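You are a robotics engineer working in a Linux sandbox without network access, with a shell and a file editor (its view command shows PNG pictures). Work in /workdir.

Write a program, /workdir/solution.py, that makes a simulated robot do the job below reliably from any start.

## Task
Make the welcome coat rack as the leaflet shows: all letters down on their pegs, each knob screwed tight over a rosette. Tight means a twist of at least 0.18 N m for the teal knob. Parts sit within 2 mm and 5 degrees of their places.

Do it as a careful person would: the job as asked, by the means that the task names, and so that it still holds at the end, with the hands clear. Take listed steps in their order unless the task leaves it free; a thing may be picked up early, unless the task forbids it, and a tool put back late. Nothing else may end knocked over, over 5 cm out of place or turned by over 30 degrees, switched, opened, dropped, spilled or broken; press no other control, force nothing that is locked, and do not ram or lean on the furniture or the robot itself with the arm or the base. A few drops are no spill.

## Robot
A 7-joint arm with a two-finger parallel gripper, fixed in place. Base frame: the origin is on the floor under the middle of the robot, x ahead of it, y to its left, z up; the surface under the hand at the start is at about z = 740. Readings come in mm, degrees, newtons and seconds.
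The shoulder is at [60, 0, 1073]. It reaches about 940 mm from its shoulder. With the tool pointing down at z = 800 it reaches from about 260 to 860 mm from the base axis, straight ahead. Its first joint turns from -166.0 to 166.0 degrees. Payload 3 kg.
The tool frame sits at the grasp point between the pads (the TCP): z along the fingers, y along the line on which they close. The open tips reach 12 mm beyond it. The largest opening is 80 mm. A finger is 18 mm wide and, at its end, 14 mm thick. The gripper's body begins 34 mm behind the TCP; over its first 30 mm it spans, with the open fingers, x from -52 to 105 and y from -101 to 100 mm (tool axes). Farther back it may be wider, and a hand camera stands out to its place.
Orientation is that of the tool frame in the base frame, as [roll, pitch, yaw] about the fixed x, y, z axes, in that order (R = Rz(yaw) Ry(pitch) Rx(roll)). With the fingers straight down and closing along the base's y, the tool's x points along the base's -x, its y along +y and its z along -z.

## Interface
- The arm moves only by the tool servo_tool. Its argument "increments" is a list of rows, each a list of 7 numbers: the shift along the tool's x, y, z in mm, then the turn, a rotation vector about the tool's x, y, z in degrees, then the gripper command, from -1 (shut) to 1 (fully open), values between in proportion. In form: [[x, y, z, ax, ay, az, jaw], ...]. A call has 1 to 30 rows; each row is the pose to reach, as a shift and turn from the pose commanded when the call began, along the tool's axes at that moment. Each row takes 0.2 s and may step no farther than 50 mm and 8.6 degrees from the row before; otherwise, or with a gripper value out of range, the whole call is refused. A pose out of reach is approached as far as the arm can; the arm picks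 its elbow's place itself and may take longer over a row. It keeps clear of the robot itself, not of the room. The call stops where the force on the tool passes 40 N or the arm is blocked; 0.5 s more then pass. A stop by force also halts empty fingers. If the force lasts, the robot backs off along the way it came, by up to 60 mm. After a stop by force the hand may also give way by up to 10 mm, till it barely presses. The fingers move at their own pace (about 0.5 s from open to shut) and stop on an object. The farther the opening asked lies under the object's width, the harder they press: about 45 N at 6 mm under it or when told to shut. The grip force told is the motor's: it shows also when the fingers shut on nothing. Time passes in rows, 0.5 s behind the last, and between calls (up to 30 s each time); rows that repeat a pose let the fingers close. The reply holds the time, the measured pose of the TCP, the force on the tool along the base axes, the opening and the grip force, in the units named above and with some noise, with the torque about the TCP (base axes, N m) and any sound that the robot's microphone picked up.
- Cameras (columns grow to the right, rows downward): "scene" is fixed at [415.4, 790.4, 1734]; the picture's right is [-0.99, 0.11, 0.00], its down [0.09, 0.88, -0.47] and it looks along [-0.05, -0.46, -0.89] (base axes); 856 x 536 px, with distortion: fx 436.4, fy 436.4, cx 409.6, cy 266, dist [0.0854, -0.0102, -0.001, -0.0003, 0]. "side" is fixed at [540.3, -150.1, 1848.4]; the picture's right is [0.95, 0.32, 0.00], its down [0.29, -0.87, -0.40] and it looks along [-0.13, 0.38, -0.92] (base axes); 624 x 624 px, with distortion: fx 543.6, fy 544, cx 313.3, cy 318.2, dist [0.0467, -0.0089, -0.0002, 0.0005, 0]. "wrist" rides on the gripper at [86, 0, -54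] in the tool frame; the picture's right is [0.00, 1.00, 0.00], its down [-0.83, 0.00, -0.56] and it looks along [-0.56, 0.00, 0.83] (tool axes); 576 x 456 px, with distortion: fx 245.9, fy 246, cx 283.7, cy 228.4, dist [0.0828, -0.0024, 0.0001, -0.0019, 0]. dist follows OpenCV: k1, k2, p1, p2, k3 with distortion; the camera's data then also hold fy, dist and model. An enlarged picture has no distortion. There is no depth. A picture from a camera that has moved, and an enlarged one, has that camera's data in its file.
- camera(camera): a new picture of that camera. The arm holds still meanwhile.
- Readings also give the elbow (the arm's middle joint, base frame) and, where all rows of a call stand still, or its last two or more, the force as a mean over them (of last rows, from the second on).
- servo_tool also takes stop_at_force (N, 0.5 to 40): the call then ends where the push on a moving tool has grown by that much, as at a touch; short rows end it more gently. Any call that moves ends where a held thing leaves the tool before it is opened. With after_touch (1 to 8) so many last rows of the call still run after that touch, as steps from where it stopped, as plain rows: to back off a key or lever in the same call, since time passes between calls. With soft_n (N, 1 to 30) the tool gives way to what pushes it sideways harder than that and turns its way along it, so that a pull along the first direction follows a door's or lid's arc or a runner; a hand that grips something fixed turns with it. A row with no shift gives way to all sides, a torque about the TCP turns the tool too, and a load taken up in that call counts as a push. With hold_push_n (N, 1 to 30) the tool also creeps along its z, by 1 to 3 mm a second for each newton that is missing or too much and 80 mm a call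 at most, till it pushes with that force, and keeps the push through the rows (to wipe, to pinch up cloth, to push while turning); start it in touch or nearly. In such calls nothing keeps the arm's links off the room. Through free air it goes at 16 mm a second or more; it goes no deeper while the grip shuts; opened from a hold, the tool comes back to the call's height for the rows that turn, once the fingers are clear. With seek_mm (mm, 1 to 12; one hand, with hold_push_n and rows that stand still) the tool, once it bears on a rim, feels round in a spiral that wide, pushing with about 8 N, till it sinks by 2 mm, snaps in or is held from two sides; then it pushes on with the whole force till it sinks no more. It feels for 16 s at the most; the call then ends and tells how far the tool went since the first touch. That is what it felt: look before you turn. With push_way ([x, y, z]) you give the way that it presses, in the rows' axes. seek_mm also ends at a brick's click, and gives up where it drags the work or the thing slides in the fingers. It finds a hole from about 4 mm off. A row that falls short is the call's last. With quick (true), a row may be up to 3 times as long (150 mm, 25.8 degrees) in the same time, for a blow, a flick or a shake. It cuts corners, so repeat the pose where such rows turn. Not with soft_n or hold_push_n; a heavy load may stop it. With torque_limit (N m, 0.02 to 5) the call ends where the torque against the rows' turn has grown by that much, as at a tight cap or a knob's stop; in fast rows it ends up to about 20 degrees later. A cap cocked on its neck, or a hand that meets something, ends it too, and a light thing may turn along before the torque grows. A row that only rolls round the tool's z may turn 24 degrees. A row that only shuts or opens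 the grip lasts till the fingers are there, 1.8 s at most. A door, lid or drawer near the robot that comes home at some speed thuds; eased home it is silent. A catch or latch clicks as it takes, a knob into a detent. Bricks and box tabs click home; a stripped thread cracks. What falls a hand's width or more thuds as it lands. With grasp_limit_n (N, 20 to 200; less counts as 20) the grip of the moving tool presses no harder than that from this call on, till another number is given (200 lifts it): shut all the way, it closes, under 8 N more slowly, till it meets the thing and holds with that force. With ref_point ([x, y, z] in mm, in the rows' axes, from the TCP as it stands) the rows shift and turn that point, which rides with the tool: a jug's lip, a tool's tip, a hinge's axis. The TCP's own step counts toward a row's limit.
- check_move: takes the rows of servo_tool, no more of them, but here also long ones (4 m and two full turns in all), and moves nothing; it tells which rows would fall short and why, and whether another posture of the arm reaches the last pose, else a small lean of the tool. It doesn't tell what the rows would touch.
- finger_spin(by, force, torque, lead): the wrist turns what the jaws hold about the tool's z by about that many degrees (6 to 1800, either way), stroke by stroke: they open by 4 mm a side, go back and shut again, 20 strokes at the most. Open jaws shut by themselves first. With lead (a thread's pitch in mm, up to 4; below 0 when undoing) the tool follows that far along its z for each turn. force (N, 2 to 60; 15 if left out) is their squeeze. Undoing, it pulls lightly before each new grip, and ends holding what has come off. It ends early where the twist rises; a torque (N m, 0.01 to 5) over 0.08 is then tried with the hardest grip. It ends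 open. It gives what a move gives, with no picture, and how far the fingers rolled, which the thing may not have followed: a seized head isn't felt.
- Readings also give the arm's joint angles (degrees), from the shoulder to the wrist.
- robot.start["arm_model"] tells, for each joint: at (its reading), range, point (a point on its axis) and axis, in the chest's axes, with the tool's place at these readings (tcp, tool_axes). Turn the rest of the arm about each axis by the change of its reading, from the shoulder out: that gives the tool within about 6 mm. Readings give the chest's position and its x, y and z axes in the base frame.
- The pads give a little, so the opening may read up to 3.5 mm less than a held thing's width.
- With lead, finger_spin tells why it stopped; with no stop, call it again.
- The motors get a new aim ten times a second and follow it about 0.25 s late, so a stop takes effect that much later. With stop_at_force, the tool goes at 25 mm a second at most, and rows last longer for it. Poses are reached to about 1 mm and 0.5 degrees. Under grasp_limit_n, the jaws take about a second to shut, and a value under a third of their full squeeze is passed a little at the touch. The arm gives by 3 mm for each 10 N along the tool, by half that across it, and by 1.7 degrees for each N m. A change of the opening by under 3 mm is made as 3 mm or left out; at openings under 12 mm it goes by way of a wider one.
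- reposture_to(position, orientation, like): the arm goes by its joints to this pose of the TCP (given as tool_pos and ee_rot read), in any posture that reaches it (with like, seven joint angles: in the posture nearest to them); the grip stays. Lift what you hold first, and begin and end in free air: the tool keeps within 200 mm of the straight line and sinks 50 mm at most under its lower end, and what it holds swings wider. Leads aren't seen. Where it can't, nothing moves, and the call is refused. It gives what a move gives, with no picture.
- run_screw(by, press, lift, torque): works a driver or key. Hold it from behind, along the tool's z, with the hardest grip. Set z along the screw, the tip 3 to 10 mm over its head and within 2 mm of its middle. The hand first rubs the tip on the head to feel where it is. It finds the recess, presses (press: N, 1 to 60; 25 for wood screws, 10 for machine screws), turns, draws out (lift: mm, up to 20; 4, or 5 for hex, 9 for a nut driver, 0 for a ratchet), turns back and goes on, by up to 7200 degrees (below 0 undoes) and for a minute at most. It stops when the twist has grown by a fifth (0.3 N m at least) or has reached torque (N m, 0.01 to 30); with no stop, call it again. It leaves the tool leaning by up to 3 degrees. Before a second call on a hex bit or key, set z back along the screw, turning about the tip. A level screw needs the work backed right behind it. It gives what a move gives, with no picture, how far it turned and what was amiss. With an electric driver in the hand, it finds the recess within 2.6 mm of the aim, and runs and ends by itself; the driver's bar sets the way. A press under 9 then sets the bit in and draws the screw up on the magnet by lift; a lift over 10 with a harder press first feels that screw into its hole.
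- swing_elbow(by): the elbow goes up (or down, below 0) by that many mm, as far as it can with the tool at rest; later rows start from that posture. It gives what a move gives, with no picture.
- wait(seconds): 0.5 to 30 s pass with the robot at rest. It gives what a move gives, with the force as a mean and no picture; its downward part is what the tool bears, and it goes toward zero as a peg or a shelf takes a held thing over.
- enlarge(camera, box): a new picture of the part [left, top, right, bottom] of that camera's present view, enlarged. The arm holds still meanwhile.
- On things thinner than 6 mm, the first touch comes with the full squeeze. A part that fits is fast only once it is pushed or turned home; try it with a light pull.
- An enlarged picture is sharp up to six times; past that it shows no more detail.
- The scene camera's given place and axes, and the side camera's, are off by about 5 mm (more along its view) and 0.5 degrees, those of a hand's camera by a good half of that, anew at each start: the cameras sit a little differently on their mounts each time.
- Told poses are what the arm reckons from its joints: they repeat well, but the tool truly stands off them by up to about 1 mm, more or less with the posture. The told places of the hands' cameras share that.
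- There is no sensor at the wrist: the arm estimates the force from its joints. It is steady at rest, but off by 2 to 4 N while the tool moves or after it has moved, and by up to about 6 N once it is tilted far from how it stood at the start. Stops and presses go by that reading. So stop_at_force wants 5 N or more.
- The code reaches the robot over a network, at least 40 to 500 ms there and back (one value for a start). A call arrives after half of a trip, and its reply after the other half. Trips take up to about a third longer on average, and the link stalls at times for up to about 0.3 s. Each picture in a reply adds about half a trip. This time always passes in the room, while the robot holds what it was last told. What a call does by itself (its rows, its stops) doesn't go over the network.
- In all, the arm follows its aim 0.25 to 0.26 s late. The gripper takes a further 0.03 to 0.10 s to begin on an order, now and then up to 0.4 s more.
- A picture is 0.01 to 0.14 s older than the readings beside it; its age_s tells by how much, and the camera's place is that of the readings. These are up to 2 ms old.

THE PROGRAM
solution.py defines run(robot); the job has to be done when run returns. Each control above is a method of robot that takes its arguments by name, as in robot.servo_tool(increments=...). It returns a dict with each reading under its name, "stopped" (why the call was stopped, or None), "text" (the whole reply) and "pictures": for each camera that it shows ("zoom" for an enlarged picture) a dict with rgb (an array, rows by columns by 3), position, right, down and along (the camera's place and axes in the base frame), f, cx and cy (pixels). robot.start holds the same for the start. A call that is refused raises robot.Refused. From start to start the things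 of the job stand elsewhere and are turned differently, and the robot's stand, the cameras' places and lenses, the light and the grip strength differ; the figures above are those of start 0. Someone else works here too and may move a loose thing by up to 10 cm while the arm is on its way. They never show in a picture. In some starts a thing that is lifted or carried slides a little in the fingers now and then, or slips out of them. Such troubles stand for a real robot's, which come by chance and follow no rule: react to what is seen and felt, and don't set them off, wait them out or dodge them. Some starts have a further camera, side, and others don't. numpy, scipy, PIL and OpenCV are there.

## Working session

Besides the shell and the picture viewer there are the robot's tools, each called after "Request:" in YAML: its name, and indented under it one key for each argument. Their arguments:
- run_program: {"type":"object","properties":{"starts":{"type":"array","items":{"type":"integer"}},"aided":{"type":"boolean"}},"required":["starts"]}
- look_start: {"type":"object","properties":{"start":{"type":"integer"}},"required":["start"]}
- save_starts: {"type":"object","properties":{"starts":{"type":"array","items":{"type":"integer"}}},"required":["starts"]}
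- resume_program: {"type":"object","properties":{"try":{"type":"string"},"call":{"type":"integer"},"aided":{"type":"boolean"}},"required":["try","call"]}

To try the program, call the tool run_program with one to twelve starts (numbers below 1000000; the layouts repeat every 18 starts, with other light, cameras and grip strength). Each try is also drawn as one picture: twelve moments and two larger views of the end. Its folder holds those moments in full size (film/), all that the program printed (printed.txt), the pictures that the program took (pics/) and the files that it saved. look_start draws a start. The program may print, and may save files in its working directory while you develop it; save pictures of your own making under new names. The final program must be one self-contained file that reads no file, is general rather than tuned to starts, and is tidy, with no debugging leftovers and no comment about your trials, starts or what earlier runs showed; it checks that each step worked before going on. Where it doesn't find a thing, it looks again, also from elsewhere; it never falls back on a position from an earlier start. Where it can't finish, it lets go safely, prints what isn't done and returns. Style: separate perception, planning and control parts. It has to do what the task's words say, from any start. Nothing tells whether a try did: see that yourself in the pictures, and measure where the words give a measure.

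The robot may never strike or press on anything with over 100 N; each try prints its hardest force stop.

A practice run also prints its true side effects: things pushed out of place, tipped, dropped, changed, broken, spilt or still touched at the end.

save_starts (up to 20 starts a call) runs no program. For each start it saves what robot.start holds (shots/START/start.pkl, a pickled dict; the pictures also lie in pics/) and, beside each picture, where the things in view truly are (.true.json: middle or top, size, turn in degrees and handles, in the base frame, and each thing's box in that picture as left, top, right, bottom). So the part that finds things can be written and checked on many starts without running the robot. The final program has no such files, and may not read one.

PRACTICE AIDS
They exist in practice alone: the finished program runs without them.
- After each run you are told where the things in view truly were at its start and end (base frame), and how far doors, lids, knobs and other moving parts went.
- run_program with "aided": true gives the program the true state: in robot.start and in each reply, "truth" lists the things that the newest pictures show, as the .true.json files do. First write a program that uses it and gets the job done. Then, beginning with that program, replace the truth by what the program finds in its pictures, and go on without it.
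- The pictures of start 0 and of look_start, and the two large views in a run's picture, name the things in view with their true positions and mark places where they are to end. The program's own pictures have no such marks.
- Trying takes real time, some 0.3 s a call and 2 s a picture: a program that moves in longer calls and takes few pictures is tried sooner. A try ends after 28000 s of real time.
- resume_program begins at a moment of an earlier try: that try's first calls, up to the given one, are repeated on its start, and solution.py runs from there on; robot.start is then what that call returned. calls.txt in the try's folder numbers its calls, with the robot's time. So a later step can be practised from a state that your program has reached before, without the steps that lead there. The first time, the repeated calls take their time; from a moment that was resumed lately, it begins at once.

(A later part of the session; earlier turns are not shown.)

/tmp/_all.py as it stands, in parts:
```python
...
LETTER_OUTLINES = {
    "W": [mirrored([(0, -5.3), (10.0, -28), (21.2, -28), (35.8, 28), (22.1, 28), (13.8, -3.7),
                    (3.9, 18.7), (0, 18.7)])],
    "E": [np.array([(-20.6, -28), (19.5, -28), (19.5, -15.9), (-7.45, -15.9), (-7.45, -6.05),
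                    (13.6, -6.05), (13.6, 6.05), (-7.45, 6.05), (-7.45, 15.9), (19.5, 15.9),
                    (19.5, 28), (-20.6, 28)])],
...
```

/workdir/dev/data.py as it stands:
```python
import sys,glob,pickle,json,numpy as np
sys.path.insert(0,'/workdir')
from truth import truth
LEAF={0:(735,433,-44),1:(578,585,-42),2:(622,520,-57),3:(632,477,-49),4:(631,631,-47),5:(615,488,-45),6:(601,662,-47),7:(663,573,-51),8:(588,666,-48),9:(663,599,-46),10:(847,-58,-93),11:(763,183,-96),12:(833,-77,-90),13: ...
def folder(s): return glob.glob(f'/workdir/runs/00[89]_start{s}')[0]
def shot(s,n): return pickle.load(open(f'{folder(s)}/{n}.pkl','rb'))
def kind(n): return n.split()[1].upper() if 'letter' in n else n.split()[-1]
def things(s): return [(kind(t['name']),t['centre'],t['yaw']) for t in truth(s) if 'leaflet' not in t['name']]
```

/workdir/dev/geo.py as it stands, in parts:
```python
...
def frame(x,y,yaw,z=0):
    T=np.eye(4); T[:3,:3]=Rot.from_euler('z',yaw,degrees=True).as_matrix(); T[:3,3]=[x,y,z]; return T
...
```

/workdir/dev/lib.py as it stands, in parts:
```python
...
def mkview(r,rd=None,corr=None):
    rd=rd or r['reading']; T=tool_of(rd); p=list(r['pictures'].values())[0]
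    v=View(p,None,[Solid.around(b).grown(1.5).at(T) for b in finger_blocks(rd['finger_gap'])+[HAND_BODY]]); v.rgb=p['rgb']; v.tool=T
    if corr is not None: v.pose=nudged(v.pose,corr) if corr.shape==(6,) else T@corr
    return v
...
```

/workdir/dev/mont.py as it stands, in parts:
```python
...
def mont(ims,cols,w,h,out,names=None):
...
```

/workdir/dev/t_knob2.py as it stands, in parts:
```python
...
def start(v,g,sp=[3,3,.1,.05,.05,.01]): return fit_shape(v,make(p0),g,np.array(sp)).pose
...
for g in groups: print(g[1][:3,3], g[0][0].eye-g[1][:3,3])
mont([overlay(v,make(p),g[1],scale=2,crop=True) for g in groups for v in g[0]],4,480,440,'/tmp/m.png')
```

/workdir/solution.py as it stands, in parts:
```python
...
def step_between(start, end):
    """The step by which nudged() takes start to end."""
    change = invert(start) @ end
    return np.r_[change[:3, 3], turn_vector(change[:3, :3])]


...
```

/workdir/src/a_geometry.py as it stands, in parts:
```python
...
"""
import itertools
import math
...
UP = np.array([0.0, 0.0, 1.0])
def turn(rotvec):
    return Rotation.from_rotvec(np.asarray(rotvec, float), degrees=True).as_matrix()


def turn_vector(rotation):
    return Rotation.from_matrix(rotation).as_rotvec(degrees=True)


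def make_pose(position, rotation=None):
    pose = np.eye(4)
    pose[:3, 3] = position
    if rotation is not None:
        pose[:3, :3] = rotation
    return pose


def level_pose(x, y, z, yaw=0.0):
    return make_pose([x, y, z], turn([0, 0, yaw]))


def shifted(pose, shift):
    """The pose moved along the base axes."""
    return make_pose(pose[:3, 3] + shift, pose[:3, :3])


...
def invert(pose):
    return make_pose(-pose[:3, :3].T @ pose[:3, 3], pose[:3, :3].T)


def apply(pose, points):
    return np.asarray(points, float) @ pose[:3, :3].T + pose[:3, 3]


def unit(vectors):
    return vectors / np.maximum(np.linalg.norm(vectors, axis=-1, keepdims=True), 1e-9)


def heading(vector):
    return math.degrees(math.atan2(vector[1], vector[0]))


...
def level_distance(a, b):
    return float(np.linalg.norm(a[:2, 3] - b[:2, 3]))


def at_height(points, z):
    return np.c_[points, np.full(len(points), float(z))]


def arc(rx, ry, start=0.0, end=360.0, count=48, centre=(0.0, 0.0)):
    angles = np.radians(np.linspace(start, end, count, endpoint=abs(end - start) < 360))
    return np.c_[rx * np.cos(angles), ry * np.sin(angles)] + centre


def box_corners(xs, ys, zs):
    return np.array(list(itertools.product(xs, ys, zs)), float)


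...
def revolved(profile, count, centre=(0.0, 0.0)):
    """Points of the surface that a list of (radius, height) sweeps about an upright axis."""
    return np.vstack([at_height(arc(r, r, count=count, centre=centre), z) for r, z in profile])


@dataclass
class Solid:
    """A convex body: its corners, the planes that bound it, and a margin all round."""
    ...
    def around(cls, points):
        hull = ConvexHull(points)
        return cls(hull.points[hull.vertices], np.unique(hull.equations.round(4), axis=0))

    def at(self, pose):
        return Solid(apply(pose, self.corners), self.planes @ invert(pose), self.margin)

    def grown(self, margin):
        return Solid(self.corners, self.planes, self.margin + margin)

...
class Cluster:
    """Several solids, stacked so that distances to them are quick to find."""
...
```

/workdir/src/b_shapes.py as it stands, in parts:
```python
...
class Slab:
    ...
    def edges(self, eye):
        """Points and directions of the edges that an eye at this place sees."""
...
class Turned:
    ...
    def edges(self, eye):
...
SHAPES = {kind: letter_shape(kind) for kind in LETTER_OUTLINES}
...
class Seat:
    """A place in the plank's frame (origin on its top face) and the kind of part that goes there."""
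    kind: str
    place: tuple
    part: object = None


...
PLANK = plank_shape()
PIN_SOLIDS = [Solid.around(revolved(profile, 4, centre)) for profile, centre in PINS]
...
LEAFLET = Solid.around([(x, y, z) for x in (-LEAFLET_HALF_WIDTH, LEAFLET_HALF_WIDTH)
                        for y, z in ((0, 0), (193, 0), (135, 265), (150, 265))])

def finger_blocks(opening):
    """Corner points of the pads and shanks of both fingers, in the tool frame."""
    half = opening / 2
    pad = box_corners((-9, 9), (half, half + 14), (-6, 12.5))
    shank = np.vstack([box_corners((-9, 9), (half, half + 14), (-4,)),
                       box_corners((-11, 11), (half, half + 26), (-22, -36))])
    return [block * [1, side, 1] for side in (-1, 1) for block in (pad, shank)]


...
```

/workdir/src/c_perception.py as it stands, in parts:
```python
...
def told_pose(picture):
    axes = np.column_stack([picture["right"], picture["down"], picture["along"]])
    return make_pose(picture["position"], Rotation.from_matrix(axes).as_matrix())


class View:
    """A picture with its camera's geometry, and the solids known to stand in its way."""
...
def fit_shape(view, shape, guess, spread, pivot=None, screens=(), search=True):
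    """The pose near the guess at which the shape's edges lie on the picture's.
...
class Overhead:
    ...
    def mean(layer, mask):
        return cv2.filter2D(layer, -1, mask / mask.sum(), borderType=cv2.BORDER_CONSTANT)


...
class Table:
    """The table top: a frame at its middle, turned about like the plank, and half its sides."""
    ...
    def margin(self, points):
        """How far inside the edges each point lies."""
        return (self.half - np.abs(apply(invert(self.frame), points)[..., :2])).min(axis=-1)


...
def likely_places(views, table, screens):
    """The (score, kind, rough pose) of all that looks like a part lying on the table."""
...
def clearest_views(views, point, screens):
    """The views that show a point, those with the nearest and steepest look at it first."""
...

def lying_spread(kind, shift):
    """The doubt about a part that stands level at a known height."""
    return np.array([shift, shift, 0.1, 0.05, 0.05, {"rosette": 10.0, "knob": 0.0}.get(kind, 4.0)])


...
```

```bash
cd /workdir; python3 - <<'E'
def sub(f,a,b):
    s=open(f).read(); assert s.count(a)==1,(f,a,s.count(a)); open(f,'w').write(s.replace(a,b))
b='src/b_shapes.py'
sub(b,'''@dataclass
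class Seat:''','''@dataclass(eq=False)
class Part:
    kind: str
    pose: np.ndarray

    @property
    def solid(self):
        return SHAPES[self.kind].solid.at(self.pose)


@dataclass(eq=False)
class Seat:''')
sub(b,"    part: object = None\n","    filled: bool = False\n")
s=open(b).read()
s=s[:s.index('def finger_blocks')]+'''FINGERTIP = 12.5
HAND_BODY = Solid.around(np.vstack([box_corners((-20, 20), (-93, 93), (-34,)),
                                    box_corners((-20, 20), (-101, 101), (-48, -110))]))
HAND_FITTINGS = [
    Solid.around(box_corners((-53, -20), (-17, 17), (-45, -82))),
    Solid.around([(x, y, z) for x, z in ((20, -70), (95, -49), (110, -69), (91, -83), (20, -110))
                  for y in (-14, 14)]),
    Solid.around(box_corners((-25, 25), (-90, 0), (-110, -150))),
    Solid.around(revolved([(48, -110), (52, -280)], 8))]
WRIST = Cluster([Solid.around(box_corners((-200, -33), (-130, 65), (-150, -280)))])


def hand_solids(opening):
    """The pads and shanks of both fingers and the gripper's body, in the tool frame."""
    half = opening / 2
    pad = box_corners((-9, 9), (half, half + 14), (-6, FINGERTIP))
    shank = np.vstack([box_corners((-9, 9), (half, half + 14), (-4,)),
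                       box_corners((-11, 11), (half, half + 26), (-22, -36))])
    return [Solid.around(block * [1, side, 1]) for side in (-1, 1) for block in (pad, shank)] + [HAND_BODY]
'''
open(b,'w').write(s)
p='src/c_perception.py'
s=open(p).read()
s=s[:s.index('def lying_spread')]+'''YAW_GUESSES = {"O": range(0, 180, 15), "rosette": (0, 10, 20)}
LEAST_MERIT = {"rosette": 1.0, "knob": 1.0}


def fit_lying(view, kind, guess, doubt, screens):
    """The fit of a part that stands level at the guess's height, about doubt mm from the guess."""
    spread = np.array([doubt, doubt, 0.1, 0.05, 0.05, 0.0 if kind == "knob" else 4.0])
    return max((fit_shape(view, SHAPES[kind], guess @ level_pose(0, 0, 0, yaw), spread, screens=screens)
                for yaw in YAW_GUESSES.get(kind, (0,))), key=lambda fit: fit.support)


def find_parts(views, table, screens, wanted):
    """The parts on the table, as many of each kind as the list of wanted kinds has."""
    guesses = []
    for score, kind, pose in likely_places(views, table, screens):
        for view in clearest_views(views, pose[:3, 3], screens)[:2]:
            fit = fit_lying(view, kind, pose, 3.0, screens)
            if score + fit.support > LEAST_MERIT.get(kind, 1.3):
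                guesses.append((score + fit.support, Part(kind, fit.pose)))
    distinct, parts = [], []
    for _, part in sorted(guesses, key=lambda guess: -guess[0]):
        if all(level_distance(part.pose, other.pose) > 35 for other in distinct):
            distinct.append(part)
            if sum(other.kind == part.kind for other in parts) < wanted.count(part.kind):
                parts.append(part)
    return parts
'''
open(p,'w').write(s)
sub('dev/lib.py',"[Solid.around(b).grown(1.5).at(T) for b in finger_blocks(rd['finger_gap'])+[HAND_BODY]]","[b.grown(1.5).at(T) for b in hand_solids(rd['finger_gap'])]")
E
cat > src/d_planning.py <<'E'


# ======================================================================================
# Planning: which part, which grip, which way
# ======================================================================================

# ---- the arm's reach
#
# A stance is a pose of the hand as [x, y, z, roll, tilt x, tilt y]. Roll is the heading of the tool's x
# against the direction from the shoulder, so that a line between stances never winds up the wrist.

SHOULDER = np.array([60.0, 0.0, 1073.0])
FINGERS_DOWN = turn([180, 0, 0])
MIDDLE_ROLL = 225.0
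ROLL_RANGE = 155.0
WRIST_REACH = 703.0
NEAREST_REACH = 250.0


def hand_pose(position, yaw, pitch=0.0):
    return make_pose(position, turn([0, 0, yaw]) @ FINGERS_DOWN @ turn([0, pitch, 0]))


def to_stance(pose, near_roll=MIDDLE_ROLL):
    level = pose[:3, :3] @ FINGERS_DOWN.T
    yaw = math.degrees(math.atan2(level[1, 0] - level[0, 1], level[0, 0] + level[1, 1]))
    roll = (yaw - heading(pose[:3, 3] - SHOULDER) - near_roll + 180) % 360 - 180 + near_roll
    return np.r_[pose[:3, 3], roll, turn_vector(turn([0, 0, -yaw]) @ level)[:2]]


def to_pose(stance):
    yaw = heading(stance[:3] - SHOULDER) + stance[3]
    return make_pose(stance[:3], turn([0, 0, yaw]) @ turn([*stance[4:], 0]) @ FINGERS_DOWN)


def stance_from(start, pose):
    """The stance of a pose; close to the start's roll it keeps to the start's winding."""
    stance = to_stance(pose, start[3])
    return stance if abs(stance[3] - start[3]) < 25 else to_stance(pose)


def row_count(start, end, pace):
    """How many rows a line between stances takes, at pace mm a row and a matching rate of turn."""
    change = end - start
    swing = heading(end[:3] - SHOULDER) - heading(start[:3] - SHOULDER)
    turning = math.hypot(abs(change[3]) + abs((swing + 180) % 360 - 180), *change[4:])
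    return max(math.ceil(np.linalg.norm(change[:3]) / pace), math.ceil(turning / 7.0), 1)


def glide(start, end, pace):
    return [to_pose(stance) for stance in np.linspace(start, end, row_count(start, end, pace) + 1)[1:]]


def wrist_frame(pose):
    """The tool frame turned about its z, so that its x points away from the shoulder."""
    down, out = pose[:3, 2], pose[:3, 3] - 207 * pose[:3, 2] - SHOULDER
    out = unit(out - (out @ down) * down)
    return make_pose(pose[:3, 3], np.column_stack([out, np.cross(down, out), down]))


def spare_reach(pose):
    """By how many mm the pose lies inside the arm's reach."""
    wrist = apply(wrist_frame(pose), [-88, 0, -207]) - SHOULDER
    return min(WRIST_REACH - np.linalg.norm(wrist), np.linalg.norm(pose[:2, 3] - SHOULDER[:2]) - NEAREST_REACH)


# ---- grips

LOOK_HEIGHT = 42.0

# Where on a part the pads close (x, y), along which heading, and on what width; the best first.
PINCHES = {
    "W": [(-21.75, 0, 90, 56), (21.75, 0, 90, 56), (0, 22, 0, 71.6)],
    "E": [(-4, 0, 90, 56), (-11, 0, 90, 56), (9, 0, 90, 56), (-3.5, 0, 0, 34.2),
          (-0.55, -20, 0, 40.1), (-0.55, 20, 0, 40.1)],
    "L": [(-11, 0, 90, 56), (-0.3, -21, 0, 37), (-12.2, 14, 0, 13.2)],
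    "C": [(0, 0, across, 55.5) for across in (90, 72, 108, 55, 125)],
    "O": [(0, 0, across, 55.2) for across in (90, 70, 110, 50, 130, 30, 150, 0)],
    "M": [(-22, 0, 90, 56), (22, 0, 90, 56), (0, 0, 0, 60.1), (0, -18, 0, 60.1), (0, 18, 0, 60.1)],
    "rosette": [(0, 0, across, 47.1) for across in range(15, 180, 30)],
    "knob": [(0, 0, across, 36.1) for across in range(0, 180, 15)],
}
SEAT_YAWS = {"O": (0, 180), "rosette": range(0, 360, 30), "knob": range(0, 360, 30)}
ROUND_KINDS = ("rosette", "knob")
PITCHES = (0, 12, -12, 22, -22, 30, 38)


@dataclass(eq=False)
class Grip:
    """The tool's pose in a part's frame, and the width between the pads there."""
    pose: np.ndarray
    width: float
    cost: float = 0.0

    @property
    def opening(self):
        return min(self.width + 12, 80.0)


def make_grips(kind, pitches):
    grips = []
    for (rank, (x, y, across, width)), side, pitch in itertools.product(
            enumerate(PINCHES[kind]), (-90, 90), pitches):
        lean = math.radians(abs(pitch))
        height = 22.5 if kind == "knob" else 2.3 + (FINGERTIP - 5) * math.cos(lean) + 9 * math.sin(lean)
        pose = hand_pose([x, y, height], across + side, pitch) @ make_pose([0, 0, -5])
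        grips.append(Grip(pose, width, abs(pitch) / 8 + (0 if kind in ROUND_KINDS else 0.4 * rank)))
    return grips


UPRIGHT_GRIPS = {kind: make_grips(kind, (0,)) for kind in PINCHES}
ALL_GRIPS = {kind: make_grips(kind, PITCHES) for kind in PINCHES}


@functools.lru_cache(maxsize=None)
def hand_cluster(opening):
    return Cluster(hand_solids(opening) + HAND_FITTINGS)


def clearance(obstacles, hand, pose):
    return min(obstacles.clearance(hand, pose), obstacles.clearance(WRIST, wrist_frame(pose)))


def awkwardness(obstacles, pose, opening, spare=0.0):
    """The cost of taking hold or letting go at a tool pose: infinite if the hand can't, with spare
    mm of room left over."""
    off_middle = abs(to_stance(pose)[3] - MIDDLE_ROLL)
    reach = spare_reach(pose) - 3 * spare
    if reach < 0 or off_middle > ROLL_RANGE - spare:
        return math.inf
    room = min(clearance(obstacles, hand_cluster(opening), shifted(pose, rise * UP))
               for rise in (0, LOOK_HEIGHT)) - spare
    if room < 0:
        return math.inf
    return max(0, 8 - room) / 3 + max(0, 15 - reach) / 10 + max(0, off_middle - 120) / 30


# ---- the work place

@dataclass
class Bench:
    """All that is known of the work place."""
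    plank: np.ndarray
    steps: list = field(default_factory=leaflet_steps)
    table: Table = None
    leaflet: np.ndarray = None
    loose: list = field(default_factory=list)

    @property
    def seats(self):
        return [seat for step in self.steps for seat in step]

    @property
    def hub(self):
        """A point before the plank, where the hand has room to turn."""
        return apply(self.plank, [0, -80, 0])

    def seat_pose(self, seat):
        return self.plank @ make_pose(seat.place)

    def seated_solids(self, but=None):
        return [SHAPES[seat.kind].solid.at(self.seat_pose(seat))
                for seat in self.seats if seat.filled and seat is not but]

    def loose_solids(self, but=None):
        return [part.solid for part in self.loose if part is not but]

    def obstacles(self, but=None):
        """What the hand has to keep off, with the walls at the table's right and far edges."""
        right, far = self.table.half
        walls = [box_corners((right + 10, right + 400), (-far - 100, far), (0, 1000)),
                 box_corners((-right, right), (far + 5, far + 400), (0, 1000))]
        pins = [pin.at(self.plank) for pin in PIN_SOLIDS]
        return Cluster([PLANK.solid.at(self.plank).grown(1), LEAFLET.at(self.leaflet).grown(4), *pins,
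                        *self.seated_solids(), *(solid.grown(1.5) for solid in self.loose_solids(but)),
                        *(Solid.around(wall).at(self.table.frame) for wall in walls)])


# ---- choosing a transfer

@dataclass
class Transfer:
    """A part is taken with a grip and brought to a goal: its seat, or a better spot on the table."""
    part: Part
    grip: Grip
    goal: np.ndarray
    seat: Seat
    cost: float

    @property
    def pick_pose(self):
        return self.part.pose @ self.grip.pose


class Planner:
    """Chooses transfers that lead to filling one seat."""

    def __init__(self, bench, seat):
        self.bench, self.seat = bench, seat
        self.failures = collections.Counter()

    def plan(self, roll, parts=None):
        """The cheapest transfer from a hand at this roll; None if no part can be moved."""
        parts = parts or [part for part in self.bench.loose if part.kind == self.seat.kind]
        endings = self.endings()
        options = [self.direct(part, endings, roll) for part in parts]
        if not any(options):
            options = [self.relocation(part, endings) for part in parts]
        return min(filter(None, options), key=lambda transfer: transfer.cost, default=None)

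    def endings(self):
        """For each upright grip, the (cost, goal, roll) of the ways in which it can seat the part."""
        kind, obstacles = self.seat.kind, self.bench.obstacles()
        endings = collections.defaultdict(list)
        for grip, yaw in itertools.product(UPRIGHT_GRIPS[kind], SEAT_YAWS.get(kind, (0,))):
            goal = self.bench.seat_pose(self.seat) @ level_pose(0, 0, 0, yaw)
            cost = awkwardness(obstacles, shifted(goal @ grip.pose, UP), grip.opening)
            roll = to_stance(goal @ grip.pose)[3]
            if cost < math.inf:
                endings[grip].append((cost + (abs(roll - 180) / 60 if kind in ROUND_KINDS else 0), goal, roll))
        return endings

    def direct(self, part, endings, roll=MIDDLE_ROLL, pose=None, spare=0.0):
        """The cheapest transfer straight to the seat, of the part as it lies or as it would at pose."""
        obstacles, options = self.bench.obstacles(but=part), []
        for grip, ways in endings.items():
            pick = (part.pose if pose is None else pose) @ grip.pose
            pick_roll = to_stance(pick)[3]
            cost = self.grip_cost(obstacles, pick, grip, spare) + abs(pick_roll - roll) / 120
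            options += [Transfer(part, grip, goal, self.seat, cost + more + abs(end_roll - pick_roll) / 200)
                        for more, goal, end_roll in ways if cost < math.inf]
        return min(options, key=lambda transfer: transfer.cost, default=None)

    def grip_cost(self, obstacles, pose, grip, spare=0.0):
        return awkwardness(obstacles, pose, grip.opening, spare) + grip.cost + 3 * self.failures[grip]

    def relocation(self, part, endings, grips=None):
        """The cheapest transfer to a spot on the table from which the part can go to its seat."""
        obstacles = self.bench.obstacles(but=part)
        starts = [(self.grip_cost(obstacles, part.pose @ grip.pose, grip), grip)
                  for grip in ALL_GRIPS[part.kind]] if grips is None else [(0, grip) for grip in grips]
        starts = sorted((start for start in starts if start[0] < math.inf), key=lambda start: start[0])[:8]
        best = None
        for effort, goal in self.free_spots(part, obstacles) if starts else ():
            if best and effort + starts[0][0] > best.cost:
                break
            cost, grip = min(((effort + cost + awkwardness(obstacles, goal @ grip.pose, grip.opening, 2), grip)
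                              for cost, grip in starts), key=lambda option: option[0])
            if cost < (best.cost if best else math.inf) and self.direct(part, endings, pose=goal, spare=5):
                best = Transfer(part, grip, goal, None, cost)
        return best

    def free_spots(self, part, obstacles):
        """The (effort, pose) of clear places on the table for the part, the easiest first."""
        body = Cluster([SHAPES[part.kind].solid])
        toward = unit((self.bench.hub - part.pose[:3, 3]) * [1, 1, 0])
        turns = (0,) if part.kind in ROUND_KINDS else (0, 30, -30, 60, -60, 90, -90)
        ways = itertools.product((0, 35, 60, 90, 125, 170, 220, 280, 350), (0, 25, -25, 50, -50, 85, -85), turns)
        for effort, distance, bearing, yaw in sorted(
                (d / 50 + abs(b) / 100 + abs(y) / 45, d, b, y) for d, b, y in ways if d or not b):
            place = part.pose[:3, 3] + distance * turn([0, 0, bearing]) @ toward
            goal = level_pose(*place[:2], self.bench.table.frame[2, 3], heading(part.pose[:3, 0]) + yaw)
            if self.bench.table.margin(goal[:3, 3]) > 55 and obstacles.clearance(body, goal) > 15:
                yield effort, goal


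# ---- choosing a route

def plan_route(bench, start, goal, opening, load=None):
    """The stances by which the hand gets to a pose: up, across at the lowest clear height, and down.
    Near the leaflet or a wall it draws in toward the hub to turn. load is a part in the tool frame."""
    end = stance_from(start, goal)
    hand = Cluster(hand_solids(opening) + HAND_FITTINGS + ([load.solid] if load else []))
    obstacles, shares = bench.obstacles(), (0, 0.25, 0.55, 1)

    def corner(stance, height, share):
        return np.r_[stance[:2] + share * (bench.hub[:2] - stance[:2]), height, stance[3:]]

    options = []
    for rise, leave, arrive in itertools.product((0, 15, 35, 60, 110), shares, shares):
        height = max(start[2], end[2]) + rise
        corners = [corner(start, height, 0), corner(start, height, leave),
                   corner(end, height, arrive), corner(end, height, 0)]
        options.append((sum(row_count(a, b, 40) for a, b in zip(corners, corners[1:])) + rise / 4, corners))
    best_cost, best = math.inf, None
    for cost, corners in sorted(options, key=lambda option: option[0]):
        poses = (pose for a, b in zip(corners, corners[1:]) for pose in glide(a, b, 20))
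        for pose in poses:
            if cost >= best_cost:
                break
            room = clearance(obstacles, hand, pose)
            cost += max(0, 10 - room) / 2 + 50 * max(0, -room)
        if cost < best_cost:
            best_cost, best = cost, corners
    stops = [start, *best, end]
    return [b for a, b in zip(stops, stops[1:]) if np.abs(b - a).max() > 0.01]
E
sed -i 's/^import itertools$/import collections\nimport functools\nimport itertools/' src/a_geometry.py
cd dev; cat > t_plan.py <<'E'
from lib import *
mo=pickle.load(open('mount.pkl','rb')); fu=pickle.load(open('furn.pkl','rb'))
def bench_of(s):
    m,pl=mo[s]; tf,half,leaf=fu[s]
    return Bench(pl,table=Table(tf,half),leaflet=leaf,loose=[Part(k,level_pose(c[0],c[1],740,y)) for k,c,y in things(s) if k!='plank'])
def simulate(b,routes=False):
    roll=180; line=[]; st=to_stance(hand_pose(apply(b.plank,[0,-100,200]),heading(b.plank[:3,0])-90)); worst=99
    for seat in b.seats:
        P=Planner(b,seat)
        for k in range(3):
            t=P.plan(st[3])
            if t is None: line.append(f'!!{seat.kind}'); seat.filled=True; break
            pk=to_stance(t.pick_pose); en=to_stance(t.goal@t.grip.pose)
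            if routes:
                for a,g,load in ((st,shifted(t.pick_pose,LOOK_HEIGHT*UP),None),(pk+[0,0,30,0,0,0],shifted(t.goal@t.grip.pose,24*UP),Part(t.part.kind,invert(t.grip.pose)))):
                    if load: b.loose.remove(t.part)
                    r=plan_route(b,a,g,t.grip.opening,load); hand=Cluster(hand_solids(t.grip.opening)+HAND_FITTINGS+([load.solid] if load else [])); ob=b.obstacles()
                    c=min(clearance(ob,hand,p) for u,v in zip([a]+r,r) for p in glide(u,v,10)); worst=min(worst,c)
                    if c<4: line.append(f'[route {c:.0f} n{len(r)}]')
                    if load: b.loose.append(t.part)
            st=en+[0,0,42,0,0,0]
            if t.seat: 
                b.loose.remove(t.part); seat.filled=True; line.append(f'{seat.kind[0]}{t.cost:.0f}'); break
            line.append(f'<{seat.kind[0]} p{pk[5]:.0f} r{pk[3]:.0f}>{en[3]:.0f} R{np.linalg.norm(pk[:2]):.0f}>{np.linalg.norm(en[:2]):.0f} d{level_distance(t.part.pose,t.goal):.0f} c{t.cost:.0f}>'); t.part.pose=t.goal
    return line,worst
if __name__=='__main__':
  for s in map(int,sys.argv[1:]):
    t0=time.time(); line,w=simulate(bench_of(s),True); print(s,'%.0fs'%(time.time()-t0),' '.join(line),'worst %.0f'%w)
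E
(python3 t_plan.py 0 1 2 3 4 5 6 7 8 > /tmp/o1 2>&1 &  python3 t_plan.py 9 10 11 12 13 14 15 16 17 > /tmp/o2 2>&1; wait); cat /tmp/o1 /tmp/o2
```

```text
0 5s W3 E2 L5 C3 O2 <M p22 r143>144 R852>793 d60 c6> M3 E3 [route 3 n4] r3 [route 3 n4] r2 [route 3 n3] r2 k0 <k p-22 r335>334 R882>827 d60 c4> k1 <k p22 r141>139 R875>822 d60 c4> k0 worst 3
1 3s W4 E2 L5 C3 O4 M3 !!E [route 3 n3] r3 [route 3 n3] r2 [route 3 n3] r2 k0 k0 [route 4 n3] k1 worst 3
2 3s W2 E3 !!L C3 O3 <M p12 r192>192 R831>771 d60 c5> M4 E3 [route 3 n4] r3 [route 3 n4] r2 [route 3 n3] r2 k0 [route -0 n4] [route 1 n4] k0 k0 worst -0
3 5s <W p22 r198>164 R847>762 d90 c6> W3 E2 L3 [route 2 n3] C5 O2 <M p0 r147>154 R435>410 d60 c2> M4 E3 [route 3 n4] r2 [route 3 n4] r2 <r p22 r162>162 R897>807 d90 c7> [route 3 n3] r2 k0 k0 [route -2 n4] <k p12 r262>263 R842>812 d35 c4> k1 worst -2
4 3s W4 E2 L4 C3 <O p12 r216>219 R826>778 d60 c4> O2 M3 E3 [route 3 n3] r2 [route 3 n4] r2 <r p12 r176>174 R859>807 d60 c3> [route 3 n4] r2 k0 k0 <k p12 r177>174 R862>808 d60 c3> k0 worst 3
5 5s W3 E3 L4 C3 <O p-30 r329>332 R854>779 d90 c8> O2 [route -3 n4] <M p12 r185>154 R824>791 d35 c3> [route 2 n4] M2 E3 [route 3 n3] r2 [route 3 n5] r2 [route -4 n4] [route -5 n3] r5 k0 k0 k0 worst -5
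6 4s W4 E3 L3 <C p-22 r335>335 R834>775 d60 c4> C2 <O p-30 r364>355 R862>595 d280 c12> O3 M3 E3 [route 3 n4] r3 [route 3 n4] r2 [route 3 n3] r3 k0 k1 <k p12 r118>116 R842>815 d35 c2> k0 worst 3
7 4s W3 E2 L3 C3 !!O M4 E4 [route 3 n4] r3 [route 3 n3] r2 [route 3 n3] r2 k0 k1 [route -3 n4] <k p22 r256>260 R846>822 d60 c8> k1 worst -3
8 3s W3 E3 <L p12 r127>127 R794>735 d60 c3> L3 C3 <O p-12 r344>346 R838>784 d60 c6> O5 M4 <E p0 r240>181 R690>701 d0 c3> E4 [route 3 n4] r2 [route 3 n3] r2 [route 3 n3] r2 k0 k0 k1 worst 3
9 3s W2 E2 L4 !!C O3 M4 E4 [route 3 n4] r2 [route 3 n3] r2 <r p-22 r330>328 R870>819 d60 c4> [route 3 n3] r3 k0 k0 k0 worst 3
10 4s W3 E3 L4 <C p-22 r328>330 R866>815 d60 c4> C2 <O p-38 r291>289 R864>810 d60 c9> O4 M3 E3 [route 3 n3] r3 [route 3 n3] r2 [route 3 n5] r2 k0 k0 k0 worst 3
11 5s W4 E3 L5 C3 O3 M3 E4 [route 3 n4] r2 [route 3 n4] r2 [route 3 n3] r2 [route 1 n4] k0 k0 [route 0 n4] <k p-30 r109>109 R788>753 d35 c5> [route -2 n5] [route -2 n4] k2 worst -2
12 5s <W p-30 r362>364 R905>824 d90 c8> W3 E2 L2 C3 O3 M3 [route 1 n4] <E p-22 r310>306 R850>779 d90 c9> [route 2 n4] E3 [route 3 n4] r3 [route 3 n4] r2 [route 3 n3] r2 k0 k2 <k p12 r131>129 R732>705 d35 c3> k0 worst 1
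13 3s [route -1 n3] <W p-30 r308>338 R834>737 d90 c8> [route 0 n4] W5 E3 L4 <C p12 r130>129 R816>759 d60 c5> C3 O3 M3 E4 [route 3 n4] r2 [route 3 n4] r2 !!rosette k0 k0 k0 worst -1
14 3s W3 E3 L2 C3 O3 M3 E4 [route 3 n4] r2 [route 3 n4] r2 [route 3 n4] r2 k0 k0 k0 worst 3
15 3s W4 E3 L3 !!C O2 <M p12 r153>154 R782>751 d35 c3> M3 E3 [route 3 n3] r2 [route 3 n4] r2 [route 3 n3] r2 k0 k0 k0 worst 3
16 3s W4 E4 L4 C3 O3 <M p22 r158>158 R834>775 d60 c5> M3 !!E [route 3 n3] r3 <r p12 r117>114 R677>655 d35 c2> [route 3 n3] r2 <r p12 r210>209 R847>816 d35 c2> [route 3 n3] r2 k0 k1 !!knob worst 3
17 3s W3 E4 L3 C4 O2 M3 E4 [route 3 n3] r2 [route 3 n4] r2 !!rosette k0 k1 k1 worst 3
```

```bash
cd /workdir/dev; cat > t_map.py <<'E'
from t_plan import *
def draw(b,extra=(),S=0.62):
    im=np.full((500,700,3),255,np.uint8); T=invert(b.table.frame)
    def px(P): q=apply(T,P); return np.int32(np.c_[350+q[:,0]*S,220-q[:,1]*S])
    def poly(P,c,t=1): cv2.polylines(im,[cv2.convexHull(px(P))],True,c,t,cv2.LINE_AA)
    poly(apply(b.table.frame,box_corners(*(b.table.half[:,None]*[-1,1]),(0,))),(0,0,0))
    poly(PLANK.solid.at(b.plank).corners,(255,0,0)); poly(LEAFLET.at(b.leaflet).corners,(128,128,128))
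    for r in (740,800): cv2.polylines(im,[px(at_height(arc(r,r,count=200,centre=SHOULDER[:2]),740))],True,(0,200,200))
    for p in b.loose:
        if p.kind in LETTER_OUTLINES: cv2.fillPoly(im,[px(apply(p.pose,at_height(o,0))) for o in LETTER_OUTLINES[p.kind]],(0,0,200))
        else: poly(p.solid.corners,(0,150,200) if p.kind=='rosette' else (120,120,0),2)
    for P in extra: poly(P,(0,160,0))
    return im
if __name__=='__main__':
  ims=[]
  for s,k in ((1,'E'),(2,'L'),(7,'O'),(9,'C'),(13,'rosette'),(15,'C'),(16,'E'),(16,'knob'),(17,'rosette')):
    b=bench_of(s); p=max((p for p in b.loose if p.kind==k),key=lambda p:np.linalg.norm(p.pose[:2,3]-SHOULDER[:2]))
    im=draw(b,[apply(p.pose,at_height(arc(50,50),0))]); cv2.putText(im,f'{s} {k}',(5,20),0,.7,(0,0,0)); ims.append(im)
    ob=b.obstacles(but=p); rows=[]
    for g in ALL_GRIPS[k]:
        T=p.pose@g.pose; st=to_stance(T); rows.append((min(spare_reach(T),clearance(ob,hand_cluster(g.opening),T)),spare_reach(T),ob.clearance(hand_cluster(g.opening),T),ob.clearance(WRIST,wrist_frame(T)),st[3],-st[5]))
    print(s,k,'R%.0f'%np.linalg.norm(p.pose[:2,3]-SHOULDER[:2]),'edge %.0f'%b.table.margin(p.pose[:3,3]),[tuple(int(x) for x in r[1:]) for r in sorted(rows,reverse=True)[:4]])
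  mont(ims,3,660,470,'/tmp/m.png')
E
python3 t_map.py
```

```text
1 E R856 edge 184 [(-25, 9, 21, 296, 38), (-29, 4, 32, 296, 29), (-34, -1, 20, 297, 38), (-36, 0, 22, 116, -21)]
2 L R864 edge 88 [(-9, 6, -4, 386, 38), (-19, 12, 25, 386, 29), (-33, 21, 50, 386, 22), (-33, 9, 50, 206, -21)]
7 O R839 edge 185 [(-5, 3, 10, 304, 38), (-10, -11, 54, 404, 21), (-11, 0, 34, 304, 29), (19, -12, 6, 344, 29)]
9 C R853 edge 167 [(-1, -1, 5, 329, 29), (-8, 13, -8, 312, 38), (-14, -2, 43, 329, 21), (-14, -2, 43, 149, -21)]
13 rosette R789 edge 178 [(7, 3, 32, 75, 38), (7, -6, 51, 75, 29), (-6, -4, 11, 285, 0), (6, -7, 44, 255, -21)]
15 C R880 edge 134 [(-15, 0, -4, 388, 38), (-25, 4, -4, 388, 29), (-40, 8, 12, 208, -21), (-40, 8, 12, 388, 21)]
16 E R842 edge 184 [(-3, -6, 11, 303, 38), (-6, -10, 9, 304, 38), (-9, -10, 35, 303, 29), (-12, -14, 33, 304, 29)]
16 knob R791 edge 222 [(21, 5, 61, 67, 38), (19, 0, 51, 67, 29), (-3, 15, 31, 262, -21), (-3, 7, 21, 262, -11)]
17 rosette R864 edge 29 [(-13, -19, 8, 326, 29), (-3, -4, -26, 326, 38), (-27, -11, 45, 146, -21), (-27, -34, 45, 326, 21)]
```

View /tmp/m.png

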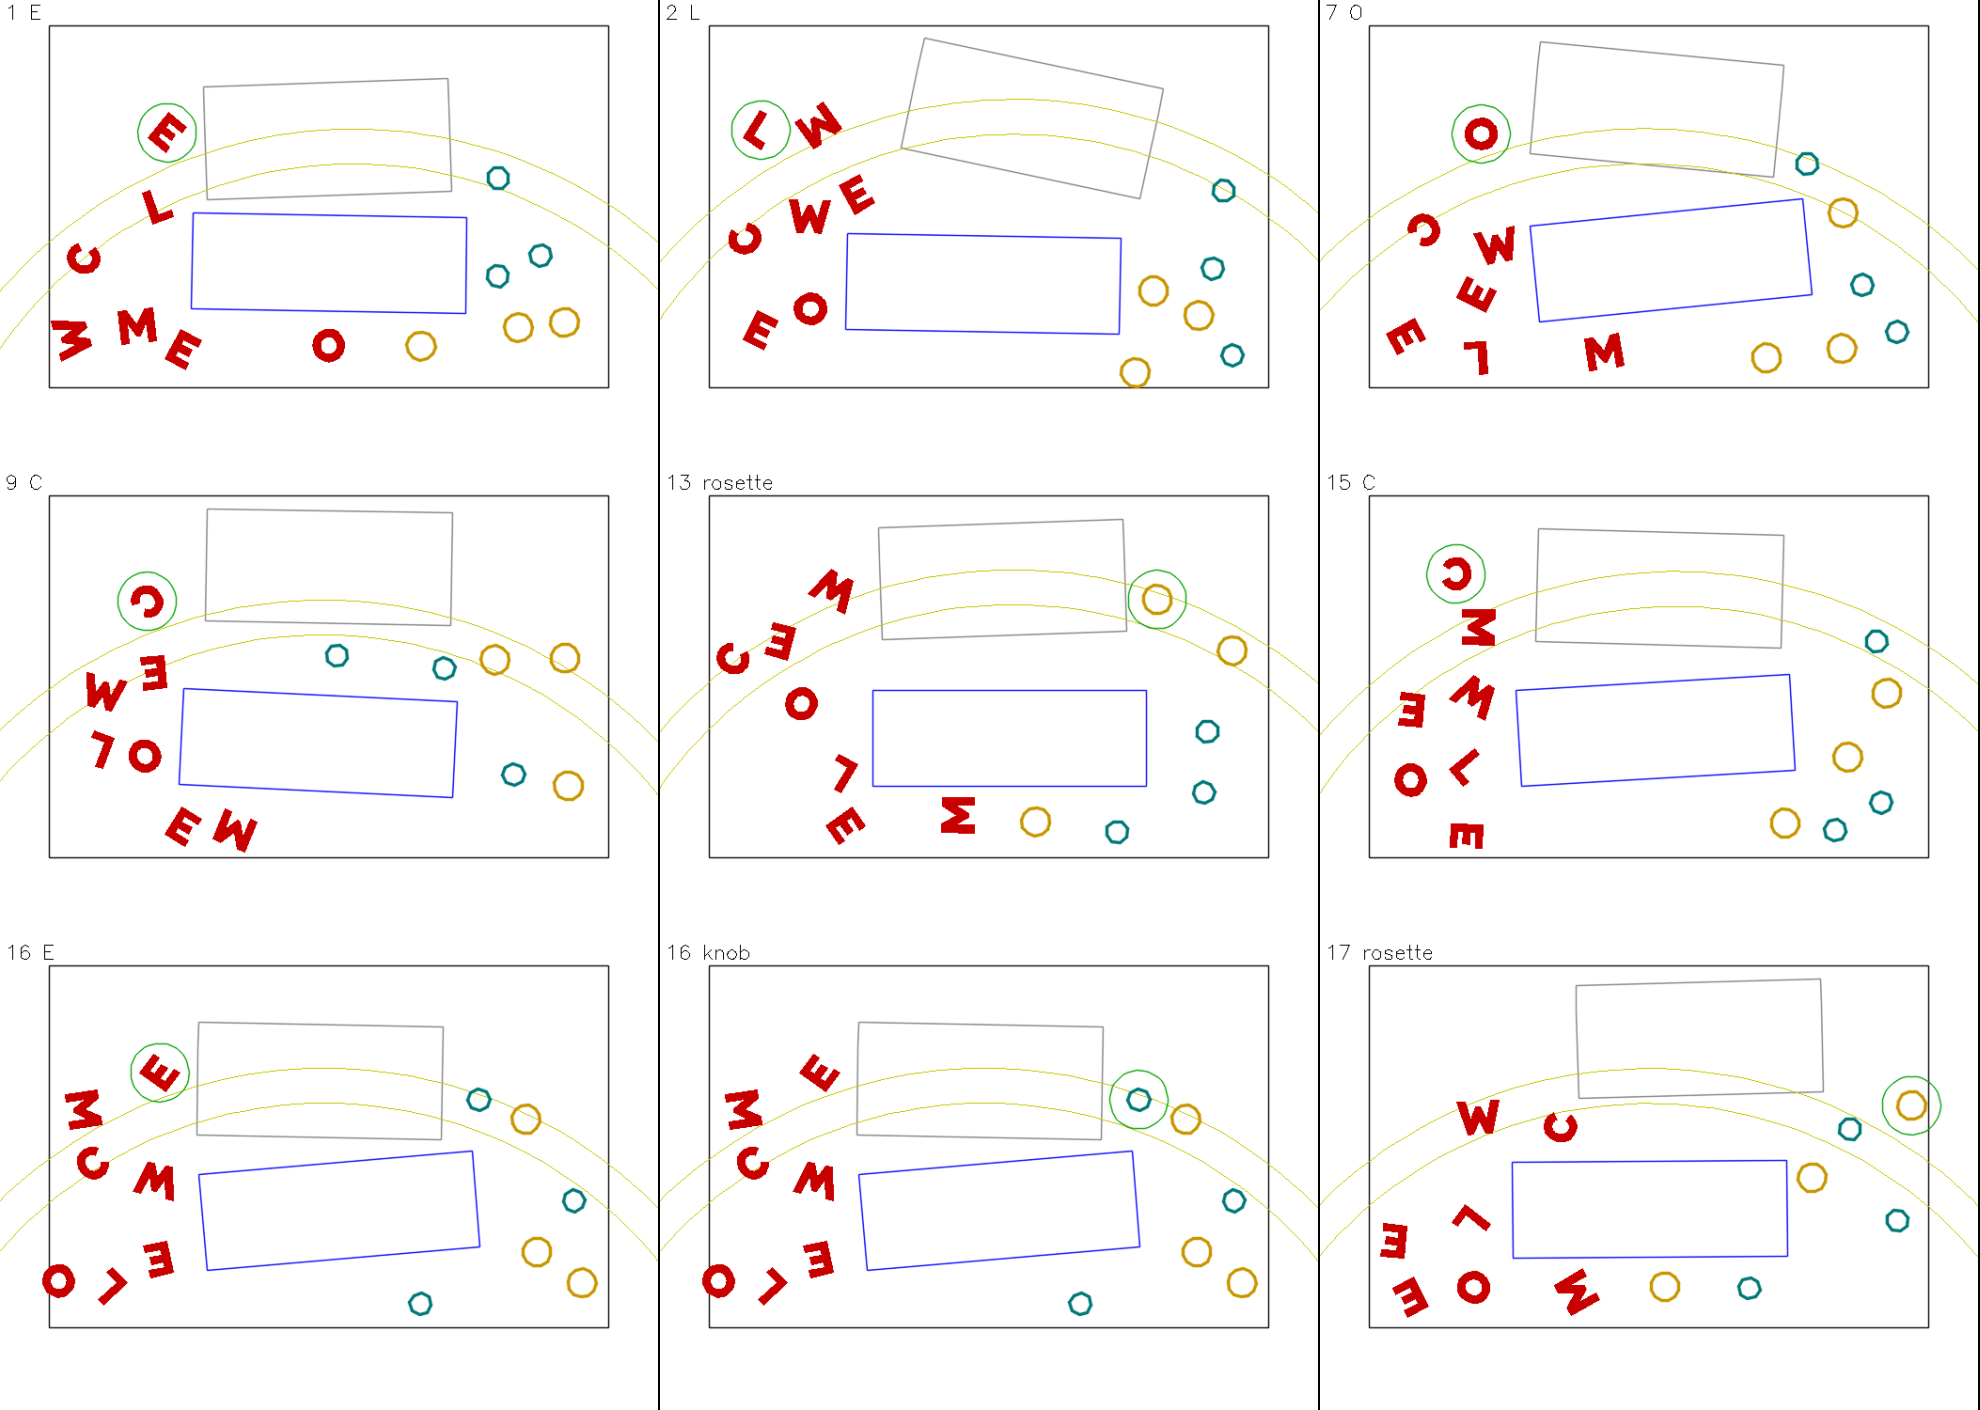

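```bash
cd /workdir; cat > src/e_control.py <<'E'


# ======================================================================================
# Control: the arm, the fingers and the hand camera
# ======================================================================================

class Setback(Exception):
    """A step did not work."""


class Arm:
    """The robot, moved by poses in the base frame."""

    def __init__(self, robot):
        self.robot = robot
        self.opening = 80.0
        self.note(robot.start)
        self.mount = invert(self.pose) @ told_pose(robot.start["pictures"]["wrist"])

    def note(self, reply):
        """Keeps a reply's readings and returns why its call stopped, if it did."""
        self.pose = make_pose(reply["tool_pos"], Rotation.from_euler("xyz", reply["ee_rot"], True).as_matrix())
        joints = reply["joint angles"]
        self.stance = to_stance(self.pose, 180 - joints[6] - joints[4] * math.cos(math.radians(joints[5])))
        self.gap = reply["finger_gap"]
        return reply["stopped"]

    def follow(self, poses, **options):
        for first in range(0, len(poses), 30):
            rows = [[*step_between(self.pose, pose).tolist(), self.opening / 40 - 1]
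                    for pose in poses[first:first + 30]]
            stopped = self.note(self.robot.servo_tool(increments=rows, **options))
            if stopped:
                return stopped
        return None

    def move_through(self, stances, pace=40.0):
        """Goes through free air from stance to stance, coming to rest at each."""
        for stance in stances:
            goal = to_pose(stance)
            stopped = self.follow(glide(self.stance, stance, pace) + [goal])
            miss = np.abs(step_between(self.pose, goal))
            if stopped or miss[:3].max() > 4 or miss[3:].max() > 3:
                raise Setback(stopped or "the arm fell short of a pose")

    def move(self, pose, pace=40.0):
        self.move_through([stance_from(self.stance, pose)], pace)

    def rise(self, height):
        self.move(shifted(self.pose, height * UP), 12.0)

    def settle(self, pose):
        """Reaches a pose closely; a small step away and back overcomes the joints' friction."""
        self.move(pose, 8.0)
        for _ in range(3):
            if level_distance(self.pose, pose) < 0.3:
                break
            self.follow([shifted(pose, 2 * UP), pose, pose])

    def lower(self, pose, pace, force):
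        """Goes down toward a pose till it feels that force; returns how far above the pose it ended."""
        self.follow(glide(self.stance, stance_from(self.stance, pose), pace) + [pose], stop_at_force=force)
        return self.pose[2, 3] - pose[2, 3]

    def set_opening(self, opening):
        self.opening = opening
        self.follow([self.pose] * 3)

    def look(self, camera="wrist"):
        picture = self.robot.camera(camera=camera)["pictures"][camera]
        screens = [solid.grown(1.5).at(self.pose) for solid in hand_solids(self.gap)]
        return View(picture, self.pose @ self.mount if camera == "wrist" else None, screens)
E
cat > dev/shim.py <<'E'


# ---- development shim
import pickle as _pk, time as _tm
_log = open('log.txt', 'w', buffering=1)
def log(*a): print(*a, file=_log)
np.set_printoptions(precision=2, suppress=True, linewidth=200)
class _Spy:
    def __init__(s, robot): s._r = robot; s.start = robot.start; s.Refused = robot.Refused; s.n = 0; s.last = robot.start; s.truth = robot.start.get('truth')
    def __getattr__(s, name):
        def call(**kw):
            s.n += 1
            r = getattr(s._r, name)(**kw)
            if name in ('camera', 'enlarge'):
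                d = dict(r); d['reading'] = {k: v for k, v in s.last.items() if k != 'pictures'}; d['mount'] = _state.get('arm') and _state['arm'].mount
                _pk.dump(d, open(f'v{s.n:04d}.pkl', 'wb')); log(f'#{s.n} picture {kw}'); s.truth = r.get('truth')
            elif name == 'check_move': log(f'#{s.n} check', r['text'])
            else:
                s.last = r; o = {k: v for k, v in kw.items() if k != 'increments'}
                extra = [x for x in r['text'].split('\n') if not any(x.startswith(k) for k in ('time', 'tool_pos', 'ee_rot', 'ft_force', 'moment', 'finger_gap', 'grip_force', 'chest', 'joints allow', 'elbow', 'joint angles', 'mean force')) and 'so far' not in x]
                log(f'#{s.n} t{r["time"]} {name[:5]} n{len(kw.get("increments", []))}', o or '', r['tool_pos'], r['ee_rot'], 'F', r['ft_force'], 'gap', r['finger_gap'], 'j', [round(x) for x in r['joint angles']], *extra)
            return r
        return call
_state = {}
_init = Arm.__init__
def _init2(self, robot): _init(self, robot); _state['arm'] = self
Arm.__init__ = _init2
_fit = fit_shape
def fit_shape(view, shape, guess, spread, pivot=None, screens=(), search=True):
    f = _fit(view, shape, guess, spread, pivot, screens, search)
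    if not _state.get('quiet'):
        name = [k for k, v in SHAPES.items() if v is shape] or ['plank']
        p = guess if pivot is None else pivot
        log('   fit', name[0], f'{f.support:.2f}/{f.edge_count}', step_between(p, f.pose @ invert(guess) @ p), 'at', f.pose[:3, 3])
    return f
_find = find_parts
def find_parts(*a, **k):
    _state['quiet'] = True; r = _find(*a, **k); _state['quiet'] = False
    log('   parts', [(p.kind, *np.round(p.pose[:2, 3]).astype(int).tolist()) for p in r]); return r
_run = run
def run(robot):
    _run(_Spy(robot))
E
cat > build.sh <<'E'
#!/bin/bash
# build.sh [final | dev | exp FILE]
cd /workdir
case "$1" in
 final) cat src/*.py > solution.py;;
 exp) cat src/[a-e]_*.py $2 dev/shim.py > solution.py;;
 *) cat src/*.py dev/shim.py > solution.py;;
esac
python3 -m py_compile solution.py && wc -l solution.py
E
chmod +x build.sh
cat > dev/exp/drag.py <<'E'
def tr(robot,name,near):
    t=[x for x in robot.truth if name in x['name']]
    t=min(t,key=lambda x:np.hypot(*(np.array(x['centre'][:2])-near))) if t else None
    return t and (t['centre'],t['yaw'])
def tilted(contact,roll,pitch,lean):
    az=heading(np.array(contact)-SHOULDER)
    P=hand_pose([0,0,0],az+roll,pitch)@make_pose([0,0,0],turn([lean,0,0]))
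    c=apply(P,box_corners((-9,9),(-14,14),(12.5,))); low=c[c[:,2]<c[:,2].min()+0.5].mean(0)
    return shifted(P,np.array(contact)-low)
def run(robot):
    a=Arm(robot); a.move(shifted(a.pose,(1045-a.pose[2,3])*UP))
    # reach limit in free air, over the letters
    az=52
    a.opening=0
    for pitch in (0,25,45):
        d=turn([0,0,az])[:,0]
        for w in (695,703,708,712,716):
            r=600
            while True:
                H=hand_pose(SHOULDER*[1,1,0]+r*d+[0,0,820],az+350,pitch)
                if WRIST_REACH-spare_reach(H)>w: break
                r+=0.5
            try: a.move(H)
            except Setback as e: log('SB',e)
            log('reach',pitch,w,r,step_between(H,a.pose))
    for name,near,roll,pitch,lean,depth in (('letter O',(463,565),350,30,0,3),('letter C',(595,524),290,20,25,3),('letter W',(499,466),180,0,0,3),('rosette',(472,-226),180,-15,0,3),('letter L',(378,584),180,-20,0,1.5)):
        top=756 if 'letter' in name else 750
        rad=unit(np.r_[np.array(near)-SHOULDER[:2],0])
        c=np.r_[near,top]-rad*(20 if name[-1] in 'OCe' else 0)
        if name[-1]=='L': c=apply(level_pose(378,584,756,95),[-12,-10,0])
        H=tilted(c,roll,pitch,lean)
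        try:
            a.move(shifted(a.pose,(860-a.pose[2,3])*UP)); a.move(shifted(H,100*UP)); a.move(shifted(H,30*UP)); a.look(); log(name,'before',tr(robot,name,near))
            a.move(shifted(H,4*UP)); a.lower(shifted(H,-depth*UP),1,15)
            way=-rad*30
            for k in (1,2):
                a.follow(glide(a.stance,stance_from(a.stance,shifted(H,k*way-depth*UP)),4))
            a.look(); a.rise(40); a.look(); log(name,'after',tr(robot,name,near))
        except Setback as e: log('SB',e)
E
./build.sh exp dev/exp/drag.py; cd dev; python3 -c "
from t_map import *
im=draw(bench_of(11)); cv2.imwrite('/tmp/m.png',im); print(things(11))"
```

```text
1202 solution.py
[('plank', [536.0, 85.0, 761.0], -89.0), ('W', [499.0, 466.0, 748.0], 29.0), ('E', [340.0, 417.0, 748.0], -3.0), ('L', [378.0, 584.0, 748.0], 95.0), ('C', [595.0, 524.0, 748.0], -20.0), ('O', [463.0, 565.0, 748.0], 69.0), ('M', [380.0, 146.0, 748.0], 35.0), ('E', [369.0, 260.0, 748.0], 109.0), ('rosette', [472.0, -226.0, 745.0], 80.0), ('rosette', [367.0, -211.0, 745.0], 154.0), ('rosette', [392.0, -16.0, 745.0], 128.0), ('knob', [559.0, -250.0, 758.0], 136.0), ('knob', [749.0, -240.0, 758.0], -52.0), ('knob', [780.0, -107.0, 758.0], 55.0)]
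```

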